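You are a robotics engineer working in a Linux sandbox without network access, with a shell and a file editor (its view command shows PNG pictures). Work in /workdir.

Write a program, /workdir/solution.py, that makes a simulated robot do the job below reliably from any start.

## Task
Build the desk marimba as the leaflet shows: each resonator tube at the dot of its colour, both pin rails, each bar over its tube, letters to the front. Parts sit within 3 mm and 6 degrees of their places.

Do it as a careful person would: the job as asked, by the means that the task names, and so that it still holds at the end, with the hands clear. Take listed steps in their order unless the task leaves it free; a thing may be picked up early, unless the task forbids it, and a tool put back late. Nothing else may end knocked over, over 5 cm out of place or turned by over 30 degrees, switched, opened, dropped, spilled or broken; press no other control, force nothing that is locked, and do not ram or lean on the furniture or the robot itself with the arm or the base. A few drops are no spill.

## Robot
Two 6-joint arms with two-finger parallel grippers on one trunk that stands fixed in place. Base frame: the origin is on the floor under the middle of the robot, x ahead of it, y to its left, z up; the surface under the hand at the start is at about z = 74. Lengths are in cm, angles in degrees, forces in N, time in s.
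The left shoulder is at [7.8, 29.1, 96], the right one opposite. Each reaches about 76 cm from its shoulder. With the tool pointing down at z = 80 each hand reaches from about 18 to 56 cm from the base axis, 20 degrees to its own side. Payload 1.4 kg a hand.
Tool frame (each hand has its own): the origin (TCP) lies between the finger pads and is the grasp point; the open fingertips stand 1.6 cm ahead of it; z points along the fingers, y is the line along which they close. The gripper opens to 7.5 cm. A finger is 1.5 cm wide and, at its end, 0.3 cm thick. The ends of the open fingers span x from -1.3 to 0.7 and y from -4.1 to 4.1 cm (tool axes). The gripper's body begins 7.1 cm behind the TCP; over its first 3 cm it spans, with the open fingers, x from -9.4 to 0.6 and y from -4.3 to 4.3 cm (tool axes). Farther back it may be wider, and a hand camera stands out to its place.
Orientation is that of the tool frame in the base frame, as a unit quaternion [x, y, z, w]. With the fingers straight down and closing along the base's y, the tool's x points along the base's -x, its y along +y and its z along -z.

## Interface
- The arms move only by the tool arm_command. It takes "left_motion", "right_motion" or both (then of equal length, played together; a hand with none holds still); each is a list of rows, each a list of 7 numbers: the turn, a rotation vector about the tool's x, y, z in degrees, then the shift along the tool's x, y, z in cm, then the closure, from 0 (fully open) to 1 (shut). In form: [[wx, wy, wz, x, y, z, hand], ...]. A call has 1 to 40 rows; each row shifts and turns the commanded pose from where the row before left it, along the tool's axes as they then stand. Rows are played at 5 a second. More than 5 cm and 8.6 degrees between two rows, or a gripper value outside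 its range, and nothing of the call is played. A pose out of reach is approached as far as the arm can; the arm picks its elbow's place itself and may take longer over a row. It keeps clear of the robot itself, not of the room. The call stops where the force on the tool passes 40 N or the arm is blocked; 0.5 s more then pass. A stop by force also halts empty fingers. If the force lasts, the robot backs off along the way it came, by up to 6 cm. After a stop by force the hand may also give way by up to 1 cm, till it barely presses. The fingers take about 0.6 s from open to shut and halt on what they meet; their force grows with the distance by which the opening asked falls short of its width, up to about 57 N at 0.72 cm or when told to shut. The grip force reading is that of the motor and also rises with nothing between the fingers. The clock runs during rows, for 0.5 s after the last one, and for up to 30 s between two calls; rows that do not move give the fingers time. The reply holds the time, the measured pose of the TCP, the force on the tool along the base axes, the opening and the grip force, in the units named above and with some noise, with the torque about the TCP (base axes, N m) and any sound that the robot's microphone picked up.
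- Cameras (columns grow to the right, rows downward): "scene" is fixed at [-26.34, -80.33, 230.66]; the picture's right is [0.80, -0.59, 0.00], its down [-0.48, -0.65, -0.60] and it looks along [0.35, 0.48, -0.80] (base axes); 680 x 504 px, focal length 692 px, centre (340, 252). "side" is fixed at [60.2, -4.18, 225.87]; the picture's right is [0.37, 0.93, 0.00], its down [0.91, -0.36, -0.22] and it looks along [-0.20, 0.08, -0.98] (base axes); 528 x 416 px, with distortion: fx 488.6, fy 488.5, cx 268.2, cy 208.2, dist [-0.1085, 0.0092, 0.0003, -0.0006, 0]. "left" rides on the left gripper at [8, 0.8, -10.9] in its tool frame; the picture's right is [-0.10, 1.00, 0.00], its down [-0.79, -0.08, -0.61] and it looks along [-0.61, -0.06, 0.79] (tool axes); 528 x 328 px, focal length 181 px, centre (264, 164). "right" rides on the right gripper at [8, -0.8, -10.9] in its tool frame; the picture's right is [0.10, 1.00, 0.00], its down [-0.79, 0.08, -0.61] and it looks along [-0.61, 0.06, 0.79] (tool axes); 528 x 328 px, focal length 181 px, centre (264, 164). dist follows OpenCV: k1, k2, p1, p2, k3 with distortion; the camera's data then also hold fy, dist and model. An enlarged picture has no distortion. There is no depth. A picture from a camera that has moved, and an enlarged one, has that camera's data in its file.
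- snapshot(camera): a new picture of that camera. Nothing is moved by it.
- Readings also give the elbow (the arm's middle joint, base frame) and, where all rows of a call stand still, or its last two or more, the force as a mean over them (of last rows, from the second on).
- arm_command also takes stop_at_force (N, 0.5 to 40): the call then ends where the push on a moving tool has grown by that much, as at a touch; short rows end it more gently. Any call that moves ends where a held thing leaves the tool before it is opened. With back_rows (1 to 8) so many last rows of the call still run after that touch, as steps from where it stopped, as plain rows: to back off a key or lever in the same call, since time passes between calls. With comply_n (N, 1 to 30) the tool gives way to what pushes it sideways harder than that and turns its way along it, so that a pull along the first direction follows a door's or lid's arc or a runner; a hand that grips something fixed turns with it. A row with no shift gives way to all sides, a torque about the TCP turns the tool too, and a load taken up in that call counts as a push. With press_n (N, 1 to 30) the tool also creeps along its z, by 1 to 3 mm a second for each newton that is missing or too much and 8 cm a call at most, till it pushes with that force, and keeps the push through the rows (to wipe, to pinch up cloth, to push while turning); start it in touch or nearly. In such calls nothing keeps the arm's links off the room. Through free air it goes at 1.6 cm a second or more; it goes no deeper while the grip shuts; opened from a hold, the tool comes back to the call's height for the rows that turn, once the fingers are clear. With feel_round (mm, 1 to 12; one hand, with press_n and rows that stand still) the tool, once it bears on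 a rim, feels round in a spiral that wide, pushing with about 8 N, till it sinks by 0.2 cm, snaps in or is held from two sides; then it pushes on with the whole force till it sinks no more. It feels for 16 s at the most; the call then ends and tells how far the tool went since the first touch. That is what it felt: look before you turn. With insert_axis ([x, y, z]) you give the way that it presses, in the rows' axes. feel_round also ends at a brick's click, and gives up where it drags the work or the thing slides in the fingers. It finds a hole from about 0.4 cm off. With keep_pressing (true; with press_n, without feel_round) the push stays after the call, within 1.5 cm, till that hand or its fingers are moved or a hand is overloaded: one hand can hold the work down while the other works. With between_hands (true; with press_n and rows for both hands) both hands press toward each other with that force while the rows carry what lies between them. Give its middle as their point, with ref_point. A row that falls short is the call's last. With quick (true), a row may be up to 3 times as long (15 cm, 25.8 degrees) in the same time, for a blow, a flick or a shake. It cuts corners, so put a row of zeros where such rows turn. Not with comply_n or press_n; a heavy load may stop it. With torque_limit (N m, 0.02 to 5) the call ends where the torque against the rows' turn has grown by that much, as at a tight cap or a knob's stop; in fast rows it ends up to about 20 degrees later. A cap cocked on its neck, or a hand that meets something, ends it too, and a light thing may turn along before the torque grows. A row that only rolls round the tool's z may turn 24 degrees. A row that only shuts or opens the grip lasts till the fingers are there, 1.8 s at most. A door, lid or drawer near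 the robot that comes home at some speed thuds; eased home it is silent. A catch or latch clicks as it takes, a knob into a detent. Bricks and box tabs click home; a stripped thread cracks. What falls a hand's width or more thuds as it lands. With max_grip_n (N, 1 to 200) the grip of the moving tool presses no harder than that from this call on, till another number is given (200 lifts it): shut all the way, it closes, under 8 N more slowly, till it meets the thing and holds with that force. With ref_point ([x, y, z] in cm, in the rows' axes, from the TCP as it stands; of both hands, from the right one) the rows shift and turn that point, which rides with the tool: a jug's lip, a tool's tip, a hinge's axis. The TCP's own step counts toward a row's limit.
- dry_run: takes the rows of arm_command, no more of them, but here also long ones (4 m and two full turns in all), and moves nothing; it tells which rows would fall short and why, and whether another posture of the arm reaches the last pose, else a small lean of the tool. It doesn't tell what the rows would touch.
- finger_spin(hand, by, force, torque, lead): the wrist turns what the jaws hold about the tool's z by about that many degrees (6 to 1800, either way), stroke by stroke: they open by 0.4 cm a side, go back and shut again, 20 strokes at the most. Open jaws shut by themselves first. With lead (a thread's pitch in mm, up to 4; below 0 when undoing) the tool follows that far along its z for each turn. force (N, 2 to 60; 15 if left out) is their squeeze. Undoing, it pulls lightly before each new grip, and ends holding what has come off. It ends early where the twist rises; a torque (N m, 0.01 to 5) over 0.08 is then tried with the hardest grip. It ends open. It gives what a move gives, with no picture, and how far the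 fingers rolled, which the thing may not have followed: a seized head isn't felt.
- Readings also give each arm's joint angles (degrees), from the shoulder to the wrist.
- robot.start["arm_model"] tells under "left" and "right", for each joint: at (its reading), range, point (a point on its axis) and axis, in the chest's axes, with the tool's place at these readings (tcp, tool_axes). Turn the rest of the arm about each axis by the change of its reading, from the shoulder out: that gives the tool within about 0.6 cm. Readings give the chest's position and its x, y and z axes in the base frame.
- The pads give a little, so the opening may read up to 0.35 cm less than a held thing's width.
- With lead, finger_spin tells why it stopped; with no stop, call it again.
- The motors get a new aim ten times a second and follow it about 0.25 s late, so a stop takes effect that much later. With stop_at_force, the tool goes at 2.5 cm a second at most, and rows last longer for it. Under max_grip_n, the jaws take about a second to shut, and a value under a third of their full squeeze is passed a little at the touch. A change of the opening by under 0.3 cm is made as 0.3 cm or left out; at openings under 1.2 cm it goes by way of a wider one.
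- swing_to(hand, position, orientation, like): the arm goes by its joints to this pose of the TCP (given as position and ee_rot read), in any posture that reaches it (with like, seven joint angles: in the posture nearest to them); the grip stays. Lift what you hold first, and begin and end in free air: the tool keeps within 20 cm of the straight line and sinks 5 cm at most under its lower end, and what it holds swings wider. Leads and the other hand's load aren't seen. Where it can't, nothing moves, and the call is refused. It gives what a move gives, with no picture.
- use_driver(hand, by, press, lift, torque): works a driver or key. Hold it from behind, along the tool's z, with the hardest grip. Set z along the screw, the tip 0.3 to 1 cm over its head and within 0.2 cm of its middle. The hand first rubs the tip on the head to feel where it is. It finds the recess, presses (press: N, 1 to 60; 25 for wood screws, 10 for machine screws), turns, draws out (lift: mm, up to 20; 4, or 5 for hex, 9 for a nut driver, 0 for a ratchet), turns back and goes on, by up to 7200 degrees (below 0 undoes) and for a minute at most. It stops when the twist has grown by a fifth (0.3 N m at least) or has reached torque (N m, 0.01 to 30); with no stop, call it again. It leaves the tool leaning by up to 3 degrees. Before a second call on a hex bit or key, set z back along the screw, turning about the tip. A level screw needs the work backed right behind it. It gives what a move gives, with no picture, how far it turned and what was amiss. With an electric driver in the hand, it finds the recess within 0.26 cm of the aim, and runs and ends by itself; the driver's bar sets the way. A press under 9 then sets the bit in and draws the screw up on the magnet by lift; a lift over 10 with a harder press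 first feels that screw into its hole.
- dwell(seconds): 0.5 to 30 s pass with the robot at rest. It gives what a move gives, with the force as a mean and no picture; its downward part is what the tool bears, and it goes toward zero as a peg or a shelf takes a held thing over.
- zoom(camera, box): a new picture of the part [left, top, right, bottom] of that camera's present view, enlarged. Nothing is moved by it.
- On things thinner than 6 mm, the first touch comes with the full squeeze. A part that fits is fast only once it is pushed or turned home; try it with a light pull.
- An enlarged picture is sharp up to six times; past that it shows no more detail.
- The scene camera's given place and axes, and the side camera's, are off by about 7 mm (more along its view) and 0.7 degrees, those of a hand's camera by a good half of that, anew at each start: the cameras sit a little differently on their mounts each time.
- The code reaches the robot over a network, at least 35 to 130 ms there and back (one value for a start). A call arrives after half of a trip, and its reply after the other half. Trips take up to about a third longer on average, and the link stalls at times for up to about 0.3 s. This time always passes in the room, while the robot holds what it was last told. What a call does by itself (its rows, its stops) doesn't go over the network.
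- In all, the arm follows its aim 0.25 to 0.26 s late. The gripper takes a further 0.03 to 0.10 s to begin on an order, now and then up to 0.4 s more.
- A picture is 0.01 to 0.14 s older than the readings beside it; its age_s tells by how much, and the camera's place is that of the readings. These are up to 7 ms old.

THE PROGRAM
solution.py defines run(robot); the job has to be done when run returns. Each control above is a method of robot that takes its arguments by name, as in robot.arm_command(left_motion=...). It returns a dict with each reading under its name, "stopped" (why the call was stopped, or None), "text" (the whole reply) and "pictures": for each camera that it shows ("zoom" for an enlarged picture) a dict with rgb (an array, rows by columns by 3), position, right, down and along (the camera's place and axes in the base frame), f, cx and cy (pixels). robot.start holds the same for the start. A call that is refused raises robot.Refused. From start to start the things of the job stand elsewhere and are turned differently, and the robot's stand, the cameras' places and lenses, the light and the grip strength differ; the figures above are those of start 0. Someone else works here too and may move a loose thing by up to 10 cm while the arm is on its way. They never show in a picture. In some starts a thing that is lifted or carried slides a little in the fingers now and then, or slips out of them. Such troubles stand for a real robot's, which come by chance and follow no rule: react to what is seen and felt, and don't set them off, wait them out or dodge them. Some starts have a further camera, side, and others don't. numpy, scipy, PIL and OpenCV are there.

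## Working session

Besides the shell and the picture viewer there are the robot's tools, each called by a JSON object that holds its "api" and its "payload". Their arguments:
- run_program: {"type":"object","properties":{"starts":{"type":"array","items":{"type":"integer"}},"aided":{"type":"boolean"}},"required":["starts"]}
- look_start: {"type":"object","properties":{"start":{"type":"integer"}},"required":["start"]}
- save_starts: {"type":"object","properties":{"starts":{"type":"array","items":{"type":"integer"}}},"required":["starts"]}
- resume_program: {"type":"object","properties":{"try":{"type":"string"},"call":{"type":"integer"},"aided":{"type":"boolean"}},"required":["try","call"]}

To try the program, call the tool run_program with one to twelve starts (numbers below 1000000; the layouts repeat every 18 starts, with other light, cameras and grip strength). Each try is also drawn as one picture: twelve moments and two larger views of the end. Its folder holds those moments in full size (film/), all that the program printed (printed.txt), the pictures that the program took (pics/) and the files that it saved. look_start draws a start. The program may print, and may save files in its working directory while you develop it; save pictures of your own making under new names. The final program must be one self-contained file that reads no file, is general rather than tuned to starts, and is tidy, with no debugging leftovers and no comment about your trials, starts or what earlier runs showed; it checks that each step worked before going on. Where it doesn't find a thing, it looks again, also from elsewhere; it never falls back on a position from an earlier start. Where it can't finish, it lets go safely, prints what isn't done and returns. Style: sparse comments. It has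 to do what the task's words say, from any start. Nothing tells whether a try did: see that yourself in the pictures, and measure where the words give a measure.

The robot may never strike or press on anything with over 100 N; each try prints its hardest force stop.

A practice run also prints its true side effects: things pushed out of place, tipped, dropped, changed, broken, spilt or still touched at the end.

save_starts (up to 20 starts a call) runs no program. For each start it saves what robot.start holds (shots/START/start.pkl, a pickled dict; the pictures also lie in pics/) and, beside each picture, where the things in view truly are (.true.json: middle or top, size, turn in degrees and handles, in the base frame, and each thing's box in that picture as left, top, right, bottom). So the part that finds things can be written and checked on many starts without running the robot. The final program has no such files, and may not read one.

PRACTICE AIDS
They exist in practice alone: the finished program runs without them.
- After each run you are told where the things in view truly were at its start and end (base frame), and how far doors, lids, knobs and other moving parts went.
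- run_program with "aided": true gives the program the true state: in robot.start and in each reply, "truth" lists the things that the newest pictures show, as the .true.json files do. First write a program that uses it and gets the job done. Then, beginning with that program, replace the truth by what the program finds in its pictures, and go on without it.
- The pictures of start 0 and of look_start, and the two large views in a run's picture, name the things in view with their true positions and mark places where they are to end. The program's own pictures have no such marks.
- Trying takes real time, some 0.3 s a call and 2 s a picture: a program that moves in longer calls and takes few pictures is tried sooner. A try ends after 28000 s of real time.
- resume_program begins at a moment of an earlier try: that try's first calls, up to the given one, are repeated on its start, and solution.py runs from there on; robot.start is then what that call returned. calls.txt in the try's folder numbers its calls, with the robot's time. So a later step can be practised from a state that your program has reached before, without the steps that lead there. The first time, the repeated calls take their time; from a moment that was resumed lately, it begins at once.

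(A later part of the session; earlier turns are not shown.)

```bash
cd /workdir; cat src/e_arm.py src/f_desk.py
```

```text
# ---------------------------------------------------------------- driving an arm

# Parts of a hand camera's field: left, top, right, bottom.
WHOLE, MIDDLE, FINGERTIPS = (0, 0, 1, 1), (0.17, 0, 0.83, 0.66), (0.32, 0.28, 0.68, 0.64)
HALVES = (0, 0, 0.6, 0.6), (0.4, 0, 1, 0.6)


class Setback(Exception):
    """A step did not work out."""


class Arm:
    """One arm and its camera. Poses are true ones: the readings' tilt and height errors are learnt."""

    def __init__(self, robot, hand):
        self.robot, self.hand = robot, hand
        self.note(robot.start)
        picture = robot.start["pictures"].get(hand) or self.picture(WHOLE)
        self.size = picture["rgb"].shape[1::-1]
        axes = Rotation.from_matrix(np.transpose([picture[k] for k in ("right", "down", "along")]))
        self.mount = inverse(self.reading) @ rigid(axes.as_matrix(), picture["position"])
        self.white = np.percentile(picture["rgb"], 85, axis=(0, 1))
        self.home = rigid(pointing(0), (26, 38 * SIDE[hand], 98))
        self.opening, self.held, self.grip = FULL_GAP, None, None
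        self.postures, self.errors, self.weights = np.zeros((0, 6)), np.zeros((0, 3)), np.zeros((0, 3))

    def note(self, reply):
        rot = Rotation.from_quat(reply[f"{self.hand}_ee_rot"]).as_matrix()
        self.reading = rigid(rot, reply[f"{self.hand}_position"])
        self.gap = reply[f"{self.hand}_finger_gap"]
        self.force = np.array(reply[f"{self.hand}_ft_force"])

    def kinship(self, postures):
        return 1 + np.exp(-0.5 * (norm(postures[..., None, :] - self.postures) / 70) ** 2)

    def corrected(self, poses, sign=1):
        """True poses for readings or, with sign -1, the readings that give true poses."""
        q = joint_angles(self.hand, poses)
        error = sign * self.kinship(q) @ self.weights
        tilt = Rotation.from_rotvec(q[..., :1] * UP, degrees=True).apply(error * (1, 1, 0))
        poses = poses.copy()
        poses[..., :3, :3] = Rotation.from_rotvec(tilt, degrees=True).as_matrix() @ poses[..., :3, :3]
        poses[..., 2, 3] += error[..., 2]
        return poses

    def learn(self, change):
        """Takes in that the hand is truly tilted about x and y, and higher, by so much more."""
        q = joint_angles(self.hand, self.reading)
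        error = self.kinship(q) @ self.weights + turn(0, 0, -q[0]) @ change
        apart = norm(self.postures - q) > 8
        self.postures, self.errors = np.vstack([self.postures[apart], q]), np.vstack([self.errors[apart], error])
        noise = np.diag(np.r_[np.full(apart.sum(), 0.02), 1e-5])
        self.weights = np.linalg.solve(self.kinship(self.postures) + noise, self.errors)

    @property
    def pose(self):
        return self.corrected(self.reading)

    def margin(self, poses):
        """Both the true joints and their readings have to stay in range."""
        return np.minimum(reach_margin(self.hand, poses), reach_margin(self.hand, self.corrected(poses, -1)))

    def within_reach(self, pose, margin=2):
        """The pose, moved toward or away from the arm's base as little as is needed to reach it."""
        out = unit((pose[:3, 3] - ARM_BASE[self.hand]) * (1, 1, 0))
        shifts = np.arange(-25, 25, 0.25)
        poses = np.array([shifted(pose, s * out) for s in shifts])
        return poses[np.argmax(np.minimum(self.margin(poses), margin) - 0.01 * np.abs(shifts))]

    def play(self, steps, rest=1, **options):
        closure = 1 - self.opening / FULL_GAP
        steps = np.diff(np.cumsum([np.zeros(6), *steps, *np.zeros((rest, 6))], 0).round(2), axis=0)
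        rows = [[*step, float(closure)] for step in steps.round(2).tolist()]
        for first in range(0, len(rows), 40):
            reply = self.robot.arm_command(**{f"{self.hand}_motion": rows[first:first + 40]}, **options)
            self.note(reply)
            if self.held:
                self.held.pose = self.pose @ self.grip
                if self.gap < 0.6 * self.held.width:
                    part, self.held = self.held, None
                    raise Setback(f"the {part.name} slipped out")
            if reply["stopped"]:
                raise Setback(f"the {self.hand} arm was stopped: {reply['stopped']}")

    def follow(self, poses, pace=3.2):
        steps, last = [], self.reading
        for pose in poses:
            start, aim = last, self.corrected(pose, -1)
            whole = inverse(start) @ aim
            count = 1 + int(max(norm(whole[:3, 3]), norm(turn_of(whole)) / 2.5) / pace)
            for i in range(count):
                reached = blend(start, aim, (i + 1) / count)
                step, last = inverse(last) @ reached, reached
                steps.append([*turn_of(step), *step[:3, 3]])
        self.play(steps)

    def settle(self, target, points, within, rounds=3):
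        """Comes down to the target, always the same way so that friction acts alike, till the points are there."""
        start = run_up(self.hand, target)
        for _ in range(rounds):
            self.follow([start, start, target], 0.7)
            off = apply(self.pose, points) - apply(target, points)
            if norm(off * (1, 1, 0.4)).max() < within:
                break

    @property
    def outside(self):
        """Points on the hand and on what it holds, in the tool frame."""
        points = gripper(max(self.gap, self.opening))
        return np.vstack([points, apply(self.grip, self.held.shell)]) if self.held else points

    def over(self, pose, height, room=None):
        """A pose so much higher, within reach and, the higher the more, clear of the robot's base plate."""
        room = min(0.45 * height, 2.2) if room is None else room
        points = apply(raised(pose, height), self.outside)
        out = next((x for x in np.arange(0, 8, 0.25) if plate_room(points + (x, 0, 0)).min() >= room), 8)
        return self.within_reach(shifted(pose, (out, 0, height)), min(2 * room - 2, 2))

    def travel(self, target, level):
        """Goes up until all is above the level, then across, to as near over the target as the arm gets."""
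        def lack(pose):
            return max(0, level - apply(pose, self.outside)[:, 2].min())

        up = lack(self.pose)
        rise = [self.over(self.pose, height) for height in (*np.arange(3, up, 3), up)]
        end = self.over(target, lack(target), 2.2)
        across = [self.within_reach(raised(pose, lack(pose))) for pose in crossing(self.hand, rise[-1], end)]
        self.follow(rise[:-1] + across)
        log("travel", self.hand, show(end), "off", self.pose[:3, 3] - end[:3, 3], joint_angles(self.hand, self.reading).round())  #dbg
        if norm(self.pose[:3, 3] - end[:3, 3]) > 1:
            self.follow([end])
        if norm(self.pose[:3, 3] - end[:3, 3]) > 4:
            raise Setback(f"the {self.hand} arm fell short")

    def open_to(self, gap):
        self.opening, self.held = min(gap, FULL_GAP), None
        self.play([], rest=3)

    def shut(self, force=40):
        self.opening = 0.0
        self.play([], rest=6, max_grip_n=force)

    def picture(self, crop):
        if crop == WHOLE:
            return self.robot.snapshot(camera=self.hand)["pictures"][self.hand]
        corners = [round(share * side) for share, side in zip(crop, 2 * self.size)]
        return self.robot.zoom(camera=self.hand, box=corners)["pictures"]["zoom"]

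    def look(self, *crops):
        """Views of the given parts of the camera's field."""
        tool = self.pose
        pad = grid((-0.15, 0.15), (-0.1, 0.1), (0.2,))
        hidden = [(finger(side, self.gap)[:, None] + pad).reshape(-1, 3) for side in (-1, 1)]
        hidden = [apply(tool, points) for points in hidden + [grid((-9.4, 1.5), (-4.8, 4.8), (-6.5, -12))]]
        return [View(self.picture(crop), tool @ self.mount, self.white, hidden) for crop in crops]

    def calibrate(self):
        """Finds the camera's white from the table and its place on the hand from the fingertips."""
        whites, brightest = [], 0
        for tilt, inward in ((30, 15), (-12, 15), (15, 7), (0, 0)):
            place = self.home[:3, 3] + (tilt / 4, -SIDE[self.hand] * inward, 0)
            self.travel(rigid(pointing(0, tilt), place), TABLE + 18)
            view = self.look(WHOLE)[0]
            pixels = view.project(grid(np.arange(26, 52.0), SIDE[self.hand] * np.arange(10, 44.0), [TABLE]))
            colours = view.rgb[view.cells(pixels[view.sees(pixels)])] * self.white
            whites.append(np.median(colours[colours.sum(1) >= np.percentile(colours.sum(1), 60)], 0))
            close = self.picture(FINGERTIPS)
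            brightest = np.maximum(brightest, cv2.GaussianBlur(close["rgb"], (0, 0), 1))
        self.white = np.median(whites, 0)
        view = View({**close, "rgb": brightest}, self.mount, self.white)
        cv2.imwrite(f"tips_{self.hand}.png", brightest[..., ::-1])  #dbg
        light = view.rgb.max(2)
        _, labels = cv2.connectedComponents((light < np.percentile(light, (8, 60)) @ (0.6, 0.4)).astype(np.uint8))
        lhs, rhs = np.zeros((3, 3)), np.zeros(3)
        for side, roots in zip((-1, 1), np.array_split(labels[-1], 2)):
            cells = np.argwhere(labels == np.bincount(roots[roots > 0], minlength=1).argmax())
            top = cells[cells[:, 0] < cells[:, 0].min() + 7]
            ray = unit(view.rays(np.array([[top[:, 1].mean() + 0.5, top[:, 0].min()]]))[0])
            across = np.eye(3) - np.outer(ray, ray)
            lhs, rhs = lhs + across, rhs + across @ (0.5, side * (self.gap / 2 + 0.12), 1.5)
        place = np.linalg.lstsq(lhs, rhs, rcond=None)[0]
        log("mount", self.hand, self.gap, place - self.mount[:3, 3], self.white)  #dbg
        if norm(place - self.mount[:3, 3]) < 1.3:
            self.mount[:3, 3] = place


# ---------------------------------------------------------------- what is where

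RESTING = [0, 1, 5]
DESK_WIDTH = 120.0
FAIR, GOOD = 0.62, 0.74
ROBOT = [box(BLACK, 0, 0, *2 * BASE_PLATE[1, :2], *BASE_PLATE[:, 2])], np.eye(4)


def clearance(solid, points):
    """Distance of points from a solid and from the space under it."""
    flat = np.abs(points[..., :2] - (solid.x, solid.y))
    side = norm(flat) - solid.half[0] if solid.round else norm(np.maximum(flat - solid.half, 0))
    return np.hypot(np.maximum(side, 0), np.maximum(points[..., 2] - solid.high, 0))


def off_table(pose):
    """Tilt about x and y, and height over the table."""
    return np.r_[np.degrees(np.cross(UP, pose[:3, 2]))[:2], pose[2, 3] - TABLE]


def level_error(fits, pivot, doubt):
    """Tilt about the pivot and height by which things that stand on the table seem to be off it."""
    error = np.zeros(3)
    for slack in (30, 10, 3, 1, 1):
        lhs, rhs = np.diag(1 / np.square(doubt)), np.zeros(3)
        for found in fits:
            if lean(found.pose) < 15:
                x, y, _ = np.radians(found.pose[:3, 3] - pivot)
                rows = np.array([(1, 0, 0), (0, 1, 0), (y, -x, 1)])
                weight = np.linalg.inv(found.spread[np.ix_(RESTING, RESTING)] + np.diag((0.1, 0.1, 0.006)))
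                off = off_table(found.pose) - rows @ error
                weight /= (1 + off @ weight @ off / (12 * slack ** 2)) ** 2
                lhs, rhs = lhs + rows.T @ weight @ rows, rhs + rows.T @ weight @ off_table(found.pose)
        error = np.linalg.solve(lhs, rhs)
    return error


def grounded(pose, spread):
    """The likeliest pose flat on the table, unless the thing plainly lies otherwise."""
    off, doubt = off_table(pose), spread[np.ix_(RESTING, RESTING)]
    if lean(pose) > 20 or off @ np.linalg.solve(doubt + np.diag((2, 2, 0.05)), off) > 14:
        return pose
    change = -spread[:, RESTING] @ np.linalg.solve(doubt + np.diag((0.02, 0.02, 0.001)), off)
    return planar(*(pose[:2, 3] + change[3:5]), TABLE, heading(pose[:3, 0]) + change[2])


def best_of(fits):
    return max(filter(None, fits), key=lambda found: found.quality * found.count ** 0.15, default=None)


def bare_ends(views, bar, pose):
    """For a bar that seems to lie face down: 1 if both ends are seen to be bare, -1 if one shows a dot, else 0."""
    bare = {}
    for view, side in itertools.product(views, (-1, 1)):
        dot, wood = (view.project(apply(pose, ring(0, side * (bar.high[1] - y), 0, 0.7, 10))) for y in (1.7, 4.2))
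        if view.sees(dot).all() and view.sees(wood).all():
            dot, wood = (np.median(view.rgb[view.cells(pixels)], 0) for pixels in (dot, wood))
            bare[side] = norm(dot - wood) < 0.35 * norm(wood)
    return len(bare) // 2 if all(bare.values()) else -1


class Desk:
    """The map of the kit, kept up from the hands' pictures."""

    def __init__(self):
        self.frame = Frame()
        self.tubes, self.rails, self.bars = [*map(Tube, range(8))], [Rail(1), Rail(-1)], [*map(Bar, range(8))]
        self.parts = self.tubes + self.rails + self.bars
        self.area = self.wall = None

    def known(self, but=None):
        return [b for b in [self.frame, *self.parts] if b.pose is not None and b is not but]

    @property
    def ceiling(self):
        return TABLE + BOARD_TOP + PIN_TOP + (2 if any(rail.seated for rail in self.rails) else 1)

    def carried_by(self, body):
        return [part for part in self.parts if part.seated and body is self.frame]

    def move(self, body, pose):
        body.pose = pose
        for part in self.carried_by(body):
            part.pose = pose @ part.seat

    def near_seat(self, part):
        return norm((self.frame.pose @ part.seat - part.pose)[:2, 3]) < 3

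    def room(self, points, but=None):
        """Free distance round points, up to 4 cm."""
        room = np.minimum(plate_room(points), 4)
        for body in self.known(but):
            shell = apply(body.pose, body.shell)
            low, high = shell.min(0) - 4, shell.max(0) + 4
            near = (points[..., 0] > low[0]) & (points[..., 1] > low[1]) & (points < high).all(-1)
            local = apply(inverse(body.pose), points[near])
            if lean(body.pose) < 20:
                apart = np.min([clearance(s, local) for s in body.solids if s.high - s.low > 0.1], 0)
            else:
                apart = norm(local - np.clip(local, body.low, body.high))
            room[near] = np.minimum(room[near], apart)
        return room

    def refit(self, views, body, pose, loose, search):
        carried = self.carried_by(body)
        bodies = [(body.solids, np.eye(4), 0)]
        bodies += [(part.solids, part.seat, 0 if part in self.rails else 0.1) for part in carried]
        others = [(other.solids, other.pose) for other in self.known(body) if other not in carried]
        found = fit(views, bodies, pose, loose, [*others, ROBOT], search)
        note_fit(views, body, [b[:2] for b in bodies], others, found)  #dbg
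        return found

    def examine(self, views, body, guess, loose, search):
        """The body's fit near the guess, or None if it is not there."""
        found = self.refit(views, body, guess, loose, search)
        doubtful = body in self.rails or body is self.frame and not (found.quality > GOOD and found.hues > 0)
        # Pins and holes fit just as well a station farther on; only the ends and the colours tell.
        for step in (-PITCH, PITCH) if doubtful and found.quality > 0.3 else ():
            for _ in STATIONS:
                other = self.refit(views, body, found.pose @ planar(step, 0, 0), loose, 0.4)
                if other.score < found.score + 6 + 0.01 * found.count:
                    break
                found = other
        if body in self.bars and lean(found.pose) > 90:
            found = found._replace(hues=bare_ends(views, body, found.pose))
        if body in self.rails:
            twins = [rail for rail in self.known(body) if rail in self.rails]
            if any(norm(apply(inverse(found.pose), twin.pose[:3, 3])[::2]) < 1.2 for twin in twins):
                return None
        return found if found.quality > FAIR and found.count >= body.least_edges and found.hues >= 0 else None

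    def track(self, views, body):
        """The body's fit near where it was."""
        fits = []
        for yaw, search in ((0, 1.4), (5, 1.4), (-5, 1.4), (0, 2.8)):
            guess = turned(body.pose, turn(0, 0, yaw), views[0].pose[:3, 3])
            fits += filter(None, [self.examine(views, body, guess, (4, 4, 5, 1.5, 1.5, 1), search)])
            if fits and fits[-1].quality > GOOD:
                break
        return max(fits, key=lambda found: found.quality, default=None)

    def detect(self, views, body, fallen=False):
        """The body's best fit anywhere in view; a fallen one may lie on its side or on the frame."""
        def on_desk(points):
            if fallen:
                near = (points[:, 2] < TABLE + PLATE_TOP + 0.4) | (self.room(points - 2 * UP, body) < 4)
            else:
                near = body.pose is None or norm(points - body.centre) < 15 + norm(body.high)
            return near & (points[:, 0] > 10) & (points[:, 0] < 75) & (norm(points - views[0].pose[:3, 3]) < 62)

        lies = [lie for lie in body.lies if fallen or not lie.then]
        heights = (0, PLATE_TOP + 0.5, BOARD_TOP + PIN_TOP - 1) if fallen else (0,)
        guesses = [pose for lie, height in itertools.product(lies, heights) for pose in candidates(
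            views[0], body.solids, raised(lie.rest, TABLE + height), lie.key, on_desk, 6 if lie.then else 3)]
        for bar in [part for part in self.carried_by(body) if isinstance(part, Bar)][::3]:
            guesses += [pose @ inverse(bar.seat) for pose in candidates(
                views[0], bar.solids, planar(0, 0, TABLE + bar.seat[2, 3]), bar.key, on_desk, 1)]
        loose = (15, 15, 15, 2, 2, 2) if fallen else (4, 4, 5, 2, 2, 1.5)
        fits = [self.examine(views, body, guess, loose, 0.9) for guess in guesses]
        fits = [found for found in fits if found and found.score > 0.7 * body.least_edges and (found.hues or body in self.rails)
                and np.trace(found.spread[3:5, 3:5]) < 1 and found.pose[2, 3] > TABLE - 3]
        return best_of(fits)

    def recover(self, views, part):
        """The best fit of a part that may have fallen."""
        kept = self.track(views, part) if part.pose is not None else None
        return best_of([kept, self.detect(views, part), self.detect(views, part, fallen=True)])

    def sits(self, views, part):
        """Whether the part is in its seat, in views that the frame was just fitted to; None if it is hidden."""
        seat = self.frame.pose @ part.seat
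        found = self.refit(views, part, seat, (1, 1, 0.3, 0.05, 0.05, 0.3), 0.5)
        marks = part.feet + part.solids[0].high * UP
        off = apply(found.pose, marks) - apply(seat, marks)
        log("  sits", part.name, "%.2f/%d" % (found.quality, found.count), found.hues, *off)  #dbg
        if 0 < found.count < part.least_edges:
            return None
        return bool(found.quality > 0.55 and norm(off).max() < 0.3)

    def observe(self, arm, views, wanted=(), fallen=False):
        """Updates the wanted bodies and those near the hand, levels the arm by them, returns those seen."""
        tcp = arm.pose[:3, 3]
        near = {}
        for body in self.known(arm.held):
            shell = apply(body.pose, body.shell)
            if not body.seated and views[0].sees(views[0].project(shell)).mean() > 0.3:
                near[body] = norm(shell - tcp).min()
        reach = 20 + 0.6 * (tcp[2] - TABLE)
        bodies = [*wanted, *(body for body in sorted(near, key=near.get)[:6] if near[body] < reach)]
        bodies += [rail for rail in self.rails if rail in near and set(wanted) & set(self.rails)]
        fits = {}
        lost = [body for body in wanted if fallen and body is not self.frame]
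        for body in sorted(dict.fromkeys(bodies), key=lambda body: body.pose is None or body in lost):
            if body in lost:
                found = self.recover(views, body)
            else:
                found = body.pose is not None and self.track(views, body) or self.detect(views, body)
            if found:
                fits[body] = found
                self.move(body, found.pose)
            else:  #dbg
                log("   missed", body.name)  #dbg
        error = level_error(fits.values(), tcp, (1.5, 1.5, 0.5) if len(arm.postures) > 2 else (4, 4, 1))
        mend = raised(turned(np.eye(4), turn(-error[0], -error[1], 0), tcp), -error[2])
        if fits:
            arm.learn(-error)
        for view in views:
            view.pose = arm.pose @ arm.mount
        if arm.held:
            arm.held.pose = arm.pose @ arm.grip
        log("  observe", arm.hand, "level", error, *(f"| {b.name} {f.quality:.2f}/{f.count} {off_table(mend @ f.pose)}" for b, f in fits.items()))  #dbg
        for body, found in fits.items():
            self.move(body, grounded(mend @ found.pose, found.spread))
        return list(fits)
```

```bash
cd /workdir; cat src/g_plan.py
```

```text
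# ---------------------------------------------------------------- choosing grasps

EXTRA_STOP = 5.0


def elbow_room(desk, part, tools, gap):
    """The hand's least clearance in each pose, as a multiple of how far off it may be there."""
    local = gripper(gap)
    points = carry(tools, local)
    room = np.minimum(desk.room(points, part), 3 * (points[..., 2] - TABLE))
    room = np.minimum(room, desk.wall - 1 - points[..., 1])
    wrist = desk.wall - 9.5 - carry(tools, [WRIST])[:, 0, 1]
    plate = 0.3 + 1.5 * plate_room(carry(tools, gripper(FULL_GAP))).min(1)
    return np.min([(room / (0.1 + 0.06 * norm(local - PAD))).min(1), wrist, plate], 0)


def strain(desk, arm, part, tools, rise):
    """How hard it is for the arm to come down to each tool pose from rise above it; inf if it can't."""
    shape, tools = tools.shape[:-2], tools.reshape(-1, 4, 4)
    cost = np.full(len(tools), np.inf)
    index = np.flatnonzero(reach_margin(arm.hand, tools) > -10)
    for chunk in np.array_split(index, 1 + len(index) // 1500) if len(index) else ():
        low = tools[chunk]
        margin = np.minimum(arm.margin(low), arm.margin(planar(0, 0, rise) @ low) + 2)
        chunk, low, margin = chunk[margin > 0], low[margin > 0], margin[margin > 0]
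        room = elbow_room(desk, part, tools[chunk], part.width + 0.2)
        cost[chunk] = (6 * np.maximum(1 - margin / 15, 0) ** 2 + 7 * np.maximum(1 - room / 3, 0) ** 2
                       + np.where(room > 0.3, 0, np.where(room > 0, 15, np.inf))
                       + 2 * (sight_room(planar(0, 0, 2) @ low, low[:, :3, 3] - 3 * UP) < 0.8)
                       + (norm(joint_angles(arm.hand, low)[:, 4:]) / 130) ** 2)
    return cost.reshape(shape)


def free_places(desk, part, rest, headings, most):
    """Poses among the kit in which the part can be put down to be taken anew, and their costs."""
    low, high = desk.area.min(0), desk.area.max(0)
    spots = [p for p in grid(np.arange(22, desk.frame.pose[0, 3], 3.5), np.arange(low[1], high[1], 6), [TABLE])
             if cv2.pointPolygonTest(desk.area, tuple(p[:2]), True) > 1]
    poses = np.array([planar(*spot, yaw) for spot in spots for yaw in headings]) @ rest
    points = carry(poses, part.shell[apply(rest, part.shell)[:, 2] < 0.5])
    room = np.min([desk.room(points, part), (high + 3 - points[..., :2]).min(-1),
                   (points[..., :2] - (BASE_PLATE[1, 0], low[1] - 3)).min(-1)], (0, 2))
    cost = 4 * (1 - room / 4) ** 2 + norm(poses[:, :2, 3] - (desk.frame.pose[:2, 3] - (18, 0))) / 25
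    free = np.flatnonzero(room > 0.9)
    best = free[np.argsort(cost[free])[:most]]
    return poses[best], cost[best]


def tipped(part, lie, angle):
    """The part's pose, from its pose at rest, when it is tipped over one of its lower edges."""
    rot = turn(angle, 0, 0)
    return turned(np.eye(4), rot, part.shell[np.argmin(part.shell @ (lie.rest[2, :3] @ rot))])


def lowering(part, tip, grasp):
    """Tool poses about a righted part, from touching down to letting go.

    A part that touches down steeply is laid flat over its lower edge while it swivels in the fingers.
    """
    first = tipped(part, part.lie.then, tip) @ grasp
    last, poses = rigid(pointing(heading(first[:3, 1]) - 90, 25)), [first]
    for share in np.linspace(0, 1, 13)[1:] if abs(tip) > 45 else ():
        rot = blend(first, last, share)[:3, :3]
        hold = apply(tipped(part, part.lie.then, tip * (1 - 0.98 * share)) @ grasp, PAD)
        poses.append(rigid(rot, hold - rot @ PAD))
    return np.array(poses)


Goal = namedtuple("Goal", "pose final tip")


class Route:
    """The cheapest way of a part, by either hand and with up to two stops on the table.

    It ends in the part's seat or, if the part has fallen over, where it is righted.
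    """

    def __init__(self, desk, arms, part):
        self.desk, self.arms, self.part, self.lie = desk, arms, part, part.lie

    def strains(self, poses):
        """By arm, pose, spin and grasp."""
        tools = (poses[:, None] @ self.lie.spins)[:, :, None] @ self.lie.grasps
        return np.array([strain(self.desk, arm, self.part, tools, 3) for arm in self.arms])

    @cached_property
    def ends(self):
        if self.lie.then:
            return free_places(self.desk, self.part, self.lie.then.rest, range(0, 360, 15), 1200)
        return self.desk.frame.pose @ self.part.seat @ self.lie.spins, np.zeros(len(self.lie.spins))

    def end_strains(self, arm, grasps, slack):
        """By tip, end and grasp."""
        desk, part, (ends, costs) = self.desk, self.part, self.ends
        if not self.lie.then:
            return strain(desk, arm, part, planar(0, 0, 0.5) @ ends[:, None] @ grasps, part.entry + slack)[None]
        table = np.zeros((len(self.lie.tips), len(ends), len(grasps)))
        for cost, tip in zip(table, self.lie.tips):
            for tools in np.stack([lowering(part, tip, grasp)[::4] for grasp in grasps], 1):
                live = np.isfinite(cost)
                cost[live] = np.maximum(cost[live], strain(desk, arm, part, (ends[:, None] @ tools)[live], 3))
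            cost += costs[:, None] + abs(tip) / 10
        return table

    @cached_property
    def to_end(self):
        """By arm and grasp."""
        return np.array([self.end_strains(arm, self.lie.grasps, 2).min((0, 1), initial=np.inf)
                         for arm in self.arms]) + self.lie.awkward

    @cached_property
    def stops(self):
        """The stops, the cost from each on, and by arm and grasp the cost by way of the best stop."""
        headings = range(0, 360 // len(self.lie.spins), 30)
        poses, cost = free_places(self.desk, self.part, self.lie.rest, headings, 40 + 15 * len(headings))
        there, rest = self.strains(poses).min(2), self.to_end
        for _ in range(2):
            onward = cost + EXTRA_STOP + (there + (self.lie.awkward + rest)[:, None]).min((0, 2))
            by_stop = (there + onward[:, None]).min(1, initial=np.inf)
            rest = np.minimum(self.to_end, by_stop)
        return poses, onward, by_stop

    def first_grasp(self, failed):
        """The arm, the part's pose in the spin that suits it, and the grasp; failed ones are shunned."""
        poses, grasps = self.part.pose @ self.lie.spins, self.lie.grasps
        here = self.strains(self.part.pose[None])[:, 0] + self.lie.awkward
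        for arm, tool in failed:
            unlike = norm((poses[:, None] @ grasps - tool) @ np.r_[CAMERA_BLOCK, 1])
            here[self.arms.index(arm)] += 4 * np.exp(-(unlike / 4) ** 2)
        total = here + self.to_end[:, None]
        if total.min() > here.min() + self.to_end.min() + EXTRA_STOP:
            total = np.minimum(total, here + self.stops[2][:, None])
        if not np.isfinite(total.min()):
            raise Setback(f"no way to take the {self.part.name} to its place")
        arm, spin, grasp = np.unravel_index(total.argmin(), total.shape)
        log("plan", self.part.name, self.part.lies.index(self.lie), HANDS[arm], show(poses[spin] @ grasps[grasp]), "total %.1f here %.1f end %.1f" % (total.min(), here[arm, spin, grasp], self.to_end[arm, grasp]))  #dbg
        return self.arms[arm], poses[spin], grasps[grasp]

    def best_stop(self, arm):
        """The best stop for the part as the arm now holds it, if any, and the cost by way of it."""
        stops = self.stops[0][:, None] @ self.lie.spins
        cost = strain(self.desk, arm, self.part, stops @ inverse(arm.grip), 3) + self.stops[1].clip(0, 99)[:, None]
        if not np.isfinite(cost).any():
            return None, np.inf
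        return stops[np.unravel_index(cost.argmin(), cost.shape)], cost.min()

    def goal(self, arm):
        """Where the arm best takes the part as it now holds it."""
        grasp = inverse(arm.grip)
        unlike = norm((self.lie.grasps - grasp) @ np.r_[CAMERA_BLOCK, 1]) + norm((self.lie.grasps - grasp)[:, :3, 3])
        direct = self.end_strains(arm, grasp[None], 1)[..., 0] + self.lie.awkward[unlike.argmin()] - 2
        log("destination direct %.1f best %.1f" % (direct.min(), self.to_end.min()))  #dbg
        if direct.min() > self.to_end.min() + EXTRA_STOP:
            stop, cost = self.best_stop(arm)
            if cost < direct.min():
                return Goal(stop, False, 0)
        if not np.isfinite(direct.min()):
            raise Setback(f"the {self.part.name} cannot be taken anywhere as it is held")
        tip, end = np.unravel_index(direct.argmin(), direct.shape)
        return Goal(self.ends[0][end], True, self.lie.tips[tip] if self.lie.then else 0)
```

```bash
cd /workdir; cat src/h_job.py
```

```text
# ---------------------------------------------------------------- the job

# Places to look from, for the left hand: x, y, z, yaw and tilt.
LOOKOUTS = [(26, 38, 98, 0, 0), (26, 12, 98, 0, 0), (41, 37, 97, 0, 8), (30, 22, 94, -80, 10),
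            (24, 36, 95, 0, -12), (40, 14, 97, -20, 12), (36, 30, 96, 50, 10), (48, 30, 94, -15, 15)]
SWIVEL_GRIP = 6


def close_ups(part):
    return HALVES if isinstance(part, Rail) else [MIDDLE]


class Job:
    def __init__(self, robot):
        self.desk = Desk()
        self.arms = [Arm(robot, hand) for hand in HANDS]
        self.mishaps = (Setback, robot.Refused, np.linalg.LinAlgError)
        self.tried, self.source = set(), None

    def park(self, arm):
        if norm(arm.pose[:3, 3] - arm.home[:3, 3]) > 3:
            arm.travel(arm.home, self.desk.ceiling)

    def go_over(self, arm, target):
        for other in self.arms:
            if other is not arm:
                self.park(other)
        arm.travel(target, self.desk.ceiling)

    def search(self, wanted, fallen=False, least=0):
        """Looks from one place after another until all the wanted bodies are seen; returns the others."""
        places = [(arm, rigid(pointing(SIDE[arm.hand] * yaw, tilt), (x, SIDE[arm.hand] * y, z)))
                  for x, y, z, yaw, tilt in LOOKOUTS for arm in self.arms if not arm.held]
        if wanted[0].pose is not None:
            places.sort(key=lambda place: norm(apply(place[1], (-6, 0, 20))[:2] - wanted[0].centre[:2]))
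        for count, (arm, place) in enumerate(places):
            if not wanted and count >= least:
                break
            try:
                self.go_over(arm, place)
            except Setback as setback:
                print(f"While looking round: {setback}")
                self.park(arm)
            if arm.opening < FULL_GAP:
                arm.open_to(FULL_GAP)
            seen = self.desk.observe(arm, arm.look(WHOLE, *HALVES), wanted, fallen)
            wanted = [body for body in wanted if body not in seen]
        return wanted

    def survey(self):
        desk = self.desk
        for arm in self.arms:
            arm.calibrate()
        if desk.frame in self.search([desk.frame, *desk.parts], least=6):
            raise Setback("the frame was not found")
        corners = np.vstack([apply(body.pose, body.shell) for body in desk.known()])
        desk.area = cv2.convexHull(corners[:, :2].astype(np.float32))[:, 0]
        desk.wall = desk.frame.pose[1, 3] + DESK_WIDTH / 2
        log_map(self)  #dbg

    def sees(self, arm, body, crop=WHOLE):
        """Looks for the body from where the hand is, and once more in more detail if need be."""
        return any(body in self.desk.observe(arm, arm.look(*crops), [body]) for crops in ([crop], [WHOLE, MIDDLE]))

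    def opening_for(self, part, tool):
        """The widest opening that leaves the fingers as much room outside as inside."""
        for extra in (2.4, 1.8, 1.3, 0.9, 0.6):
            if self.desk.room(apply(tool, gripper(part.width + extra)), part).min() > 0.4 * extra:
                return part.width + extra
        return part.width + 0.35

    def vantage(self, arm, part, tool, height):
        """A pose over the tool pose or, if the robot's base plate hides the part from there, farther out."""
        over = arm.over(tool, height)
        poses = np.array([shifted(over, (out, 0, 0)) for out in np.arange(0, 14, 0.1)])
        first = np.argmax(np.minimum(sight_room(poses, tool[:3, 3] - 3 * UP), 0.8))
        pose = poses[first]
        while first and self.desk.room(apply(pose, arm.outside), part).min() < min(0.03 * first, 0.7):
            pose = raised(pose, 0.3)
        return arm.within_reach(pose, 0) if first else over

    def pick(self, arm, part, grasp):
        """Takes the part; returns False if it lies so differently that the grasp must be chosen anew."""
        desk, planned = self.desk, part.pose @ grasp
        self.go_over(arm, self.vantage(arm, part, planned, 8))
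        for crop, height in ((WHOLE, 4.0), (WHOLE, 1.7), *3 * [(MIDDLE, 1.7)]):
            if not self.sees(arm, part, crop):
                raise Setback(f"the {part.name} is not where it was")
            poses = part.pose @ part.lie.spins
            part.pose = poses[np.argmax((poses @ grasp)[:, :3, 1] @ planned[:3, 1])]
            target = part.pose @ grasp
            change = inverse(planned) @ target
            off = (self.vantage(arm, part, target, 1.7) - arm.pose)[:3, 3]
            log("  pick", height, "off", off, turn_of(inverse(arm.pose) @ target), "change", change[:3, 3], turn_of(change))  #dbg
            if (norm(change[:3, 3]) > 3.5 or norm(turn_of(change)) > 12
                    or not np.isfinite(strain(desk, arm, part, target, 1.5))):
                return False
            above = (arm.pose - target)[2, 3]
            heights = np.linspace(above, height, 2 + int(above / 4))
            if norm(off * (1, 1, 0.4)) < 0.35:
                break
            arm.opening = max(self.opening_for(part, target), part.width + 0.8)
            arm.follow([self.vantage(arm, part, target, h) for h in heights], 2.5)
        if norm((target - arm.pose)[:2, 3]) > 0.4:
            arm.follow([arm.over(target, h) for h in heights], 1.2)
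        if norm((arm.over(target, 1.7) - arm.pose)[:3, 3]) > 1.2:
            raise Setback(f"the hand did not get over the {part.name}")
        arm.follow([arm.over(target, 1.4), target], 1)
        if abs(arm.pose[2, 3] - target[2, 3]) > 0.1:
            arm.follow([target], 1)
        log("  at", (target - arm.pose)[:3, 3], arm.force)  #dbg
        if norm((target - arm.pose)[:3, 3]) > 0.7:
            raise Setback(f"the fingers did not get round the {part.name}")
        arm.shut()
        log("  gap", arm.gap, arm.force)  #dbg
        if not -0.8 < arm.gap - part.width < 0.6:
            raise Setback(f"the fingers missed the {part.name}")
        arm.held, arm.grip, self.source = part, inverse(arm.pose) @ part.pose, part.pose
        arm.grip[1, 3] = inverse(grasp)[1, 3]
        self.lift(arm)
        return True

    def lift(self, arm):
        """Draws the held part out from under the robot's plate if need be, lifts it and sees how it is held."""
        part, start = arm.held, arm.pose
        top = arm.over(start, 3)
        arm.follow([raised(top, -2.8), top] if top[0, 3] > start[0, 3] + 0.2 else [top], 1.5)
        if sight_room(arm.pose, arm.pose[:3, 3] - 3 * UP) < 0.8:
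            arm.travel(arm.pose, self.desk.ceiling)
        for search in (0.6, 1.2):
            if self.check_grip(arm, arm.look(*close_ups(part)), (6, 3, 2, 0.15, 0.4, 0.4), search):
                return
        raise Setback(f"the {part.name} is not held as it should be")

    def check_grip(self, arm, views, loose, search):
        part = arm.held
        found = self.desk.refit(views, part, arm.pose @ arm.grip, loose, search)
        d = inverse(arm.pose @ arm.grip) @ found.pose  #dbg
        log("   grip %.2f/%d" % (found.quality, found.count), turn_of(d), d[:3, 3])  #dbg
        if found.quality > 0.5:
            part.pose, arm.grip = found.pose, inverse(arm.pose) @ found.pose
        return found.quality > 0.5

    def release(self, arm):
        part = arm.held
        arm.open_to(self.opening_for(part, arm.pose))
        arm.follow([raised(arm.pose, 2), arm.over(arm.pose, 5)], 1.5)

    def put_down(self, arm, rest, tip=0):
        """Sets the held part on the table, tipped at first by so much; returns whether it is seen there."""
        def way():
            return rest @ (lowering(part, tip, inverse(arm.grip)) if tip else [inverse(arm.grip)])

        part = arm.held
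        self.go_over(arm, way()[0])
        for height in (2.0, 0.0):
            views = arm.look(WHOLE)
            self.desk.observe(arm, views)
            self.check_grip(arm, views, (6, 2, 2, 0.1, 0.5, 0.5), 0.8)
            first, *onward = way()
            down = [arm.over(first, h) for h in np.linspace((arm.pose - first)[2, 3], height, 3)]
            if onward and not height:
                arm.shut(SWIVEL_GRIP)
                down += onward
            arm.follow(down, 0.8 + height)
        log("  put", show(part.pose), arm.force)  #dbg
        self.release(arm)
        part.pose = rest
        return part in self.desk.observe(arm, arm.look(WHOLE), [part])

    def offsets(self, arm, seat):
        """Looks; returns how far each foot of the held part is from its seat, in the frame's axes."""
        desk, part = self.desk, arm.held
        views = arm.look(*close_ups(part))
        if not (self.check_grip(arm, views, (2, 0.5, 0.5, 0.04, 0.2, 0.2), 0.4)
                or self.check_grip(arm, views, (12, 2, 2, 0.1, 1, 1), 1.4)):
            raise Setback(f"the {part.name} has shifted in the fingers")
        found = desk.refit(views, desk.frame, desk.frame.pose, (1, 1, 1, 0.3, 0.3, 0.3), 0.5)
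        if found.quality < GOOD:
            found = desk.track(views, desk.frame) or desk.detect(views, desk.frame) or found
        if found.quality < 0.55:
            raise Setback("the frame is out of sight")
        desk.move(desk.frame, found.pose)
        off = apply(inverse(found.pose) @ part.pose, part.feet) - apply(seat, part.feet)
        log("  offsets %.2f/%d" % (found.quality, found.count), *(off - part.entry * UP), turn_of(inverse(seat) @ inverse(found.pose) @ part.pose), arm.force)  #dbg
        return off

    def insert(self, arm, goal):
        """Lowers the held part into its seat by sight; where it meets something, it lifts and aims anew."""
        desk, part = self.desk, arm.held
        seat = inverse(desk.frame.pose) @ goal
        self.go_over(arm, raised(goal, part.entry + 3) @ inverse(arm.grip))
        if not self.sees(arm, desk.frame):
            raise Setback("the frame is not where it was")

        nudges = [np.zeros(2), np.zeros(2), *ring(0, 0, 0, 1.3 * part.play, 4)[[0, 2, 1, 3], :2]]
        aim, height, waits, free = part.entry + 1.3, np.inf, 0, arm.force[2]
        for _ in range(50):
            target = desk.frame.pose @ shifted(seat, (*nudges[0], aim)) @ inverse(arm.grip)
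            if arm.margin(target) < -2:
                raise Setback(f"the place of the {part.name} is out of reach")
            if aim > part.entry:
                arm.settle(target, apply(arm.grip, part.feet), 0.8 * part.play if aim < part.entry + 0.5 else 0.5)
            else:
                arm.follow([target], 0.7)
            off = self.offsets(arm, seat)
            last, height, push = height, off[:, 2].max(), arm.force[2] - free
            blocked = aim < part.entry and (push > 9 or height > aim + 0.45 and (push > 4 or height > last - 0.3))
            if height < (min(1.6, part.entry - 0.8) if blocked else 0.35):
                return self.release(arm)
            if blocked:
                log("  BLOCKED")  #dbg
                arm.follow([arm.within_reach(raised(arm.pose, 1.0 + height - aim), -2)], 1.2)
                aim, waits = height + 0.35 if height < part.entry - 1 else part.entry + 0.3, 0
                if len(nudges) == 1:
                    break
                nudges.pop(0)
            elif aim > part.entry and waits < 4 and (height > part.entry + 0.7
                                                     or norm(off[:, :2] - nudges[0]).max() > part.play):
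                aim, waits = part.entry + 0.3, waits + 1
            else:
                aim = max(0.1, height - (1.0 if height > part.entry - 0.6 else 1.6))
        raise Setback(f"the {part.name} does not go in")

    def inspect(self, arm, parts, *crops):
        """Sees which of the parts sit in their places."""
        views = arm.look(*crops)
        found = self.desk.track(views, self.desk.frame) or self.desk.detect(views, self.desk.frame)
        if found:
            self.desk.move(self.desk.frame, found.pose)
            for part in parts:
                sits = self.desk.sits(views, part)
                part.seated = part.seated if sits is None else sits
            self.desk.move(self.desk.frame, grounded(found.pose, found.spread))

    def review(self, parts):
        """Inspects the parts from in front of the whole frame."""
        frame = self.desk.frame.pose
        arm = self.arms[int(frame[1, 3] < 0)]
        yaw = wrap(2 * heading(frame[:3, 1])) / 2
        self.go_over(arm, rigid(pointing(yaw, 16), frame[:3, 3] + turn(0, 0, yaw) @ (-7, 0, 25)))
        arm.open_to(FULL_GAP)
        self.inspect(arm, parts, WHOLE, *HALVES)

    def withdraw(self, arm):
        """Ends a failed step with the hand empty and clear."""
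        for attempt in range(4):
            try:
                if arm.held and attempt < 3:
                    arm.travel(arm.pose, self.desk.ceiling)
                    stop = None if attempt else Route(self.desk, self.arms, arm.held).best_stop(arm)[0]
                    self.put_down(arm, self.source if stop is None else stop)
                elif arm.opening == 0:
                    arm.open_to(arm.gap + 0.8)
                return arm.travel(arm.pose, self.desk.ceiling)
            except self.mishaps as mishap:
                print(f"While letting go: {mishap}")

    def fit_part(self, part):
        failed, lost = [], part.pose is None or part in self.tried
        self.tried.add(part)
        for _ in range(16):
            arm = None
            try:
                if lost and part.pose is not None and self.desk.near_seat(part):
                    self.review([part])
                if part.seated or len(failed) > 4 or lost and self.search([part], fallen=True):
                    return
                lost = False
                part.find_lie()
                route = Route(self.desk, self.arms, part)
                arm, part.pose, grasp = route.first_grasp(failed)
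                tool = part.pose @ grasp
                if not self.pick(arm, part, grasp):
                    continue
                goal = route.goal(arm)
                if goal.final and not part.lie.then:
                    self.insert(arm, goal.pose)
                    self.inspect(arm, [part], *close_ups(part))
                    lost = not part.seated
                else:
                    lost = not self.put_down(arm, goal.pose, goal.tip) or goal.final
            except self.mishaps as mishap:
                print(f"{part.name}: {mishap}")
                lost = True
                if not arm:
                    return
                failed.append((arm, tool))
                self.withdraw(arm)

    def build(self):
        self.survey()
        desk = self.desk
        rails = sorted(desk.rails, key=lambda rail: -(desk.frame.pose @ rail.seat)[0, 3])
        if all(rail.pose is not None for rail in rails):
            rails[0].pose, rails[1].pose = sorted((rail.pose for rail in rails), key=lambda pose: -pose[0, 3])
        for step in (desk.tubes, rails, desk.bars):
            if step[0].name.split()[1] not in KINDS: continue  #dbg
            for _ in range(3):
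                for part in step:
                    if not part.seated:
                        log("=====", part.name)  #dbg
                        self.fit_part(part)
                        log("=====", part.name, "seated" if part.seated else "FAILED")  #dbg
                self.review([part for part in step if part.seated])
                if all(part.seated for part in step):
                    break
            else:
                raise Setback("a step of the leaflet could not be finished")

    def finish(self):
        for arm in sorted(self.arms, key=lambda arm: not arm.held):
            try:
                if arm.opening == 0:
                    self.withdraw(arm)
                self.park(arm)
            except Exception as error:
                print(f"The {arm.hand} hand is not parked: {error}")


def run(robot):
    job = Job(robot)
    try:
        job.build()
    except Exception as error:
        print(f"Stopped: {error}")
        log(traceback.format_exc())  #dbg
    job.finish()
    undone = [part.name for part in job.desk.parts if not part.seated]
    print("Not in place: " + ", ".join(undone) if undone else "The marimba is built.")
```

```bash
cd /workdir; cat dev/plansim.py dev/ed.py dev/build.py dev/debug.py; cat /tmp/x.py; cat /tmp/top.py
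```

```text
"""plansim.py threshold layouts...  |  plansim.py fall kind count layouts..."""
import sys,pickle,time; sys.path.insert(0,'/workdir')
from solution import *
import builtins; print=builtins.print
L=pickle.load(open('/workdir/dev/layouts.pkl','rb'))
class A(Arm):
    def __init__(s,h): s.hand=h; s.postures,s.errors,s.weights=np.zeros((0,6)),np.zeros((0,3)),np.zeros((0,3))
def layout(s):
    d=Desk()
    for b in [d.frame,*d.parts]: b.pose=L[s][b.name]@(planar(0,0,0,-90) if b in d.rails else np.eye(4)) if L[s][b.name] is not None else None
    if s in (0,2,7,9,16): d.rails[1].pose=planar({0:18.5,2:20,7:17.9,9:23,16:19}[s],d.rails[0].pose[1,3],TABLE,90)
    if s==14: d.bars[7].pose=planar(45,-45,TABLE,-90)
    d.area=cv2.convexHull(np.vstack([apply(b.pose,b.shell) for b in d.known()])[:,:2].astype(np.float32))[:,0]
    d.wall=d.frame.pose[1,3]+60; d.middle=d.frame.pose[:3,3].copy()
    return d
def carry_out(d,arms,p,stop=lambda p:False):
    txt=''; worst=0
    for i in range(8):
        p.find_lie()
        if stop(p): return txt,worst,i
        r=Route(d,arms,p)
        try:
            arm,p.pose,g=r.first_grasp([]); arm.grip=inverse(g); c1=strain(d,arm,p,p.pose@g,3); goal=r.goal(arm)
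        except Setback as e: return txt+' NOWAY',99,i
        seat=goal.final and not p.lie.then
        end=goal.pose@(lowering(p,goal.tip,g)[0] if goal.tip else g)
        c2=strain(d,arm,p,raised(end,.4*seat),p.entry+2 if seat else 3); worst=max(worst,c1,c2)
        txt+=' %s[%s c%.0f>%s c%.0f tip%d]'%(arm.hand[0],show(p.pose@g),c1,show(end),c2,goal.tip); p.pose=goal.pose
        if seat: return txt,worst,i+1
    return txt,99,8
if __name__=='__main__':
  fall=sys.argv[1]=='fall'
  for s in map(int,sys.argv[4 if fall else 2:]):
    d=layout(s); arms=[A(h) for h in HANDS]; t0=time.time(); out=[]; moves=0; rng=np.random.default_rng(s)
    rails=sorted(d.rails,key=lambda r:-(d.frame.pose@r.seat)[0,3]); rails[0].pose,rails[1].pose=sorted((r.pose for r in rails),key=lambda p:-p[0,3])
    if fall:
        kind=[p for p in d.tubes+rails+d.bars if sys.argv[2] in p.name]; pick=list(rng.choice(kind,int(sys.argv[3])))
    for p in d.tubes+rails+d.bars:
        if fall:
            home=p.pose
            for _ in range(pick.count(p)):
                for _ in range(500):
                    lie=rng.choice(p.lies[1:]); yaw=rng.uniform(0,360) if p in d.tubes else heading(home[:3,0])+rng.normal()*8+180*rng.integers(2)
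                    p.pose=planar(*(home[:3,3]+rng.normal(size=3)*(3,3,0)),yaw)@lie.rest; pts=apply(p.pose,p.shell)
                    if d.room(pts,p).min()>.1 and pts[:,0].min()>15: break
                t0=time.time(); txt,worst,n=carry_out(d,arms,p,lambda p:not p.lie.then)
                print(s,p.name,p.lies.index(lie),'n',n,'worst %.0f %.0fs'%(worst,time.time()-t0),re.sub(r'\.\d| r-?0','',txt) if (re:=__import__('re')) else '',show(p.pose) if worst==99 else '',flush=True)
        else:
            txt,worst,n=carry_out(d,arms,p); moves+=n
            if worst>float(sys.argv[1]) or n>2: out.append(p.name[:3]+p.name.split()[1][0].upper()+__import__('re').sub(r'\.\d| r-?0| tip0','',txt))
        p.seated=True; d.move(d.frame,d.frame.pose)
    if not fall: print(s,'moves',moves,'%.0fs'%(time.time()-t0),' | '.join(out),flush=True)
def sub(f,*pairs):
    import glob
    f=glob.glob('/workdir/src/'+f+'_*.py')[0] if len(f)==1 else f
    s=open(f).read()
    for a,b in zip(pairs[::2],pairs[1::2]):
        if isinstance(a,tuple):
            i=s.index(a[0]); j=s.index(a[1],i) if a[1] else len(s); s=s[:i]+(b[:-len(a[1])] if a[1] and b.endswith(a[1]) else b)+s[j:]
        else:
            assert a in s,a; s=s.replace(a,b)
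    open(f,'w').write(s)
import glob,sys,re
src=''.join(open(f).read().rstrip('\n')+'\n\n\n' for f in sorted(glob.glob('/workdir/src/*.py'))).rstrip('\n')+'\n'
if 'final' in sys.argv:
    src=''.join(l for l in src.splitlines(True) if not l.rstrip().endswith('#dbg'))
else:
    src+=open('/workdir/dev/debug.py').read()+'KINDS=%r\n'%([a for a in sys.argv[1:] if not a.endswith('.py')] or ['tube','rail','bar'],)
    for a in sys.argv[1:]:
        if a.endswith('.py'): src+=open(a).read()
open('/workdir/solution.py','w').write(src); compile(src,'s','exec'); print(src.count('\n'),'lines')


# ================= development only
import pickle, time, traceback, builtins
np.set_printoptions(precision=2, suppress=True, linewidth=250)
_T0 = time.time(); _LOG = None; _REC = None; FITS = []
def log(*a):
    if _LOG: builtins.print("%4d %4.0fs" % (len(_REC.rec), time.time() - _T0), *a, file=_LOG, flush=True)
def print(*a):
    log("!!", *a); builtins.print(*a)
def show(p):
    R = p[:3, :3] @ DOWNWARD if p[2, 2] < -.3 else p[:3, :3]
    y, r, t = Rotation.from_matrix(R).as_euler("ZXY", degrees=True)
    return "(%.1f %.1f %.1f y%.0f t%.0f r%.0f)" % (*p[:3, 3], y, -t, r)
def log_map(job):
    log("map", *(f"{b.name} {show(b.pose)};" for b in job.desk.known()))
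def note_fit(views, body, bodies, others, found):
    FITS.append(dict(call=len(_REC.rec), name=body.name, views=[(v.number, v.pose, v.white, v.hidden) for v in views],
                     bodies=[(_KEY(s), p) for s, p in bodies], others=[(_KEY(s), p) for s, p in others], pose=found.pose, q=found.quality, n=found.count))
def _KEY(s): return (len(s), int(s[0].material), int(s[1].material))
_view_init = View.__init__
def _vi(self, picture, pose, white, hidden=()):
    _view_init(self, picture, pose, white, hidden); self.number = picture.get("number"); self.white = white
    self.hidden = [cv2.convexHull(np.clip(self.project(c), -1e4, 1e4).astype(np.int32)) for c in hidden]
View.__init__ = _vi
class Recorder:
    def __init__(s, robot):
        s.r = robot; s.start = robot.start; s.Refused = robot.Refused; s.rec = []; s.npic = 0
    def __getattr__(s, name):
        def f(**k):
            r = getattr(s.r, name)(**k)
            keep = {a: b for a, b in r.items() if a != "pictures"}; keep["pictures"] = {}
            for c, p in (r.get("pictures") or {}).items():
                p["number"] = s.npic; s.npic += 1; keep["pictures"][c] = {a: b for a, b in p.items() if a != "rgb"}
            s.rec.append((name, k, keep))
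            for line in r["text"].splitlines():
                if any(w in line.lower() for w in ("sound", "heard", "thud", "short", "stopped", "leant", "struck")): log("TEXT", line[:250])
            return r
        return f
_run = run
def run(robot):
    global _LOG, _REC
    _LOG = open("log.txt", "w"); _REC = Recorder(robot)
    try:
        _run(_REC)
    except Exception:
        print(traceback.format_exc()[-700:])
    finally:
        pickle.dump((robot.start, _REC.rec), open("rec.pkl", "wb")); pickle.dump(FITS, open("fits.pkl", "wb"))
        log("cpu", time.process_time())
def _run(robot):
    job = Job(robot); job.survey(); desk = job.desk; L, R = job.arms
    def snap(arm, what):
        log("SNAP", what, arm.gap, arm.force); arm.look(WHOLE)
    def ease(arm, n):
        r = robot.arm_command(**{f"{arm.hand}_motion": [[0,0,0,0,0,0,1]]*6}, max_grip_n=n); arm.note(r); log("grip force", n, r[f"{arm.hand}_grasp_force"], arm.gap)
    def attempt(f):
        try: f()
        except Exception: print(traceback.format_exc()[-300:])
        for arm in job.arms:
            try: arm.held = None; arm.open_to(arm.gap + 1); job.park(arm)
            except Exception: pass
    def bar():
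        part = desk.bars[2]; rot = pointing(90, 10); hold = np.array([0, part.high[1] - 1.6, .85])
        while not job.pick(L, part, rigid(rot, hold - rot @ PAD)): pass
        snap(L, "bar 40")
        for n in (15, 8, 5, 3, 2, 1):
            ease(L, n); snap(L, f"bar {n}"); job.check_grip(L, L.look(WHOLE), (12,2,2,.1,1,1), 1.4)
    def rail():
        part = max(desk.rails, key=lambda r: r.pose[0, 3]); part.pose = max(spun(part, [part.pose])[0], key=lambda p: p[0, 1])
        rot = pointing(90, -5); hold = np.array([0, 0, 3.8])
        while not job.pick(R, part, rigid(rot, hold - rot @ PAD)): pass
        R.follow([turned(R.pose, turn(0, -40, 0), R.pose[:3, 3])], 1.5); snap(R, "rail 40")
        for n in (15, 8, 5, 3, 2, 1):
            ease(R, n); snap(R, f"rail {n}"); job.check_grip(R, R.look(WHOLE), (12,2,2,.1,1,1), 1.4)
    def tube():
        part = desk.tubes[0]; part.pose = planar(*part.pose[:3, 3], -90); rot = pointing(90, -15)
        while not job.pick(L, part, rigid(rot, part.holds[0] - rot @ PAD)): pass
        L.follow([turned(L.pose, turn(0, -45, 0), L.pose[:3, 3])], 1.5); snap(L, "tube 40")
        for n in (8, 5, 3, 2, 1):
            ease(L, n); snap(L, f"tube {n}"); job.check_grip(L, L.look(MIDDLE), (12,2,2,.1,1,1), 1.4)
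    attempt(bar); attempt(rail); attempt(tube)
import pickle,json,glob,cv2,numpy as np
ims=[]
for s in range(18):
    st=pickle.load(open(f'/workdir/shots/{s}/start.pkl','rb'))
    if 'side' not in st['pictures']: continue
    p=st['pictures']['side']; t=json.load(open(glob.glob(f'/workdir/shots/{s}/pics/*side*.true.json')[0]))
    t=t if isinstance(t,list) else t.get('things',t)
    fr=[x for x in t if 'frame' in json.dumps(x)]
    if not fr: continue
    m=fr[0].get('middle'); 
    xs=np.arange(m[0]+45,m[0]-15,-.25); ys=np.arange(m[1]+40,m[1]-40,-.25)
    P=np.stack([*np.meshgrid(xs,ys,indexing='ij'),np.full((len(xs),len(ys)),74.)],-1)
    q=(P-p['position'])@np.array([p['right'],p['down'],p['along']]).T; u=q[...,:2]/q[...,2:]
    if 'dist' in p: r2=(u**2).sum(-1,keepdims=True); u=u*(1+p['dist'][0]*r2+p['dist'][1]*r2**2)
    px=(u*p['f']+(p['cx'],p['cy'])).astype(np.float32)
    im=cv2.remap(p['rgb'][...,::-1].copy(),px[...,0],px[...,1],cv2.INTER_CUBIC)
    for d in (0,10,15,20): c=int((45-d)*4); cv2.line(im,(0,c),(25,c),(0,0,255)); cv2.line(im,(295,c),(320,c),(0,0,255))
    for d in (-20,0,20): c=int((40-d)*4); cv2.line(im,(c,0),(c,12),(0,0,255))
    cv2.putText(im,f"{s} cam {np.round(np.array(p['position'])-m).astype(int)}",(3,232),0,.4,(255,0,0)); ims.append(im)
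ims=ims[:8]
while len(ims)%4: ims.append(ims[0]*0)
cv2.imwrite('/tmp/a.png',np.vstack([np.hstack(ims[i:i+4]) for i in range(0,len(ims),4)]))
```

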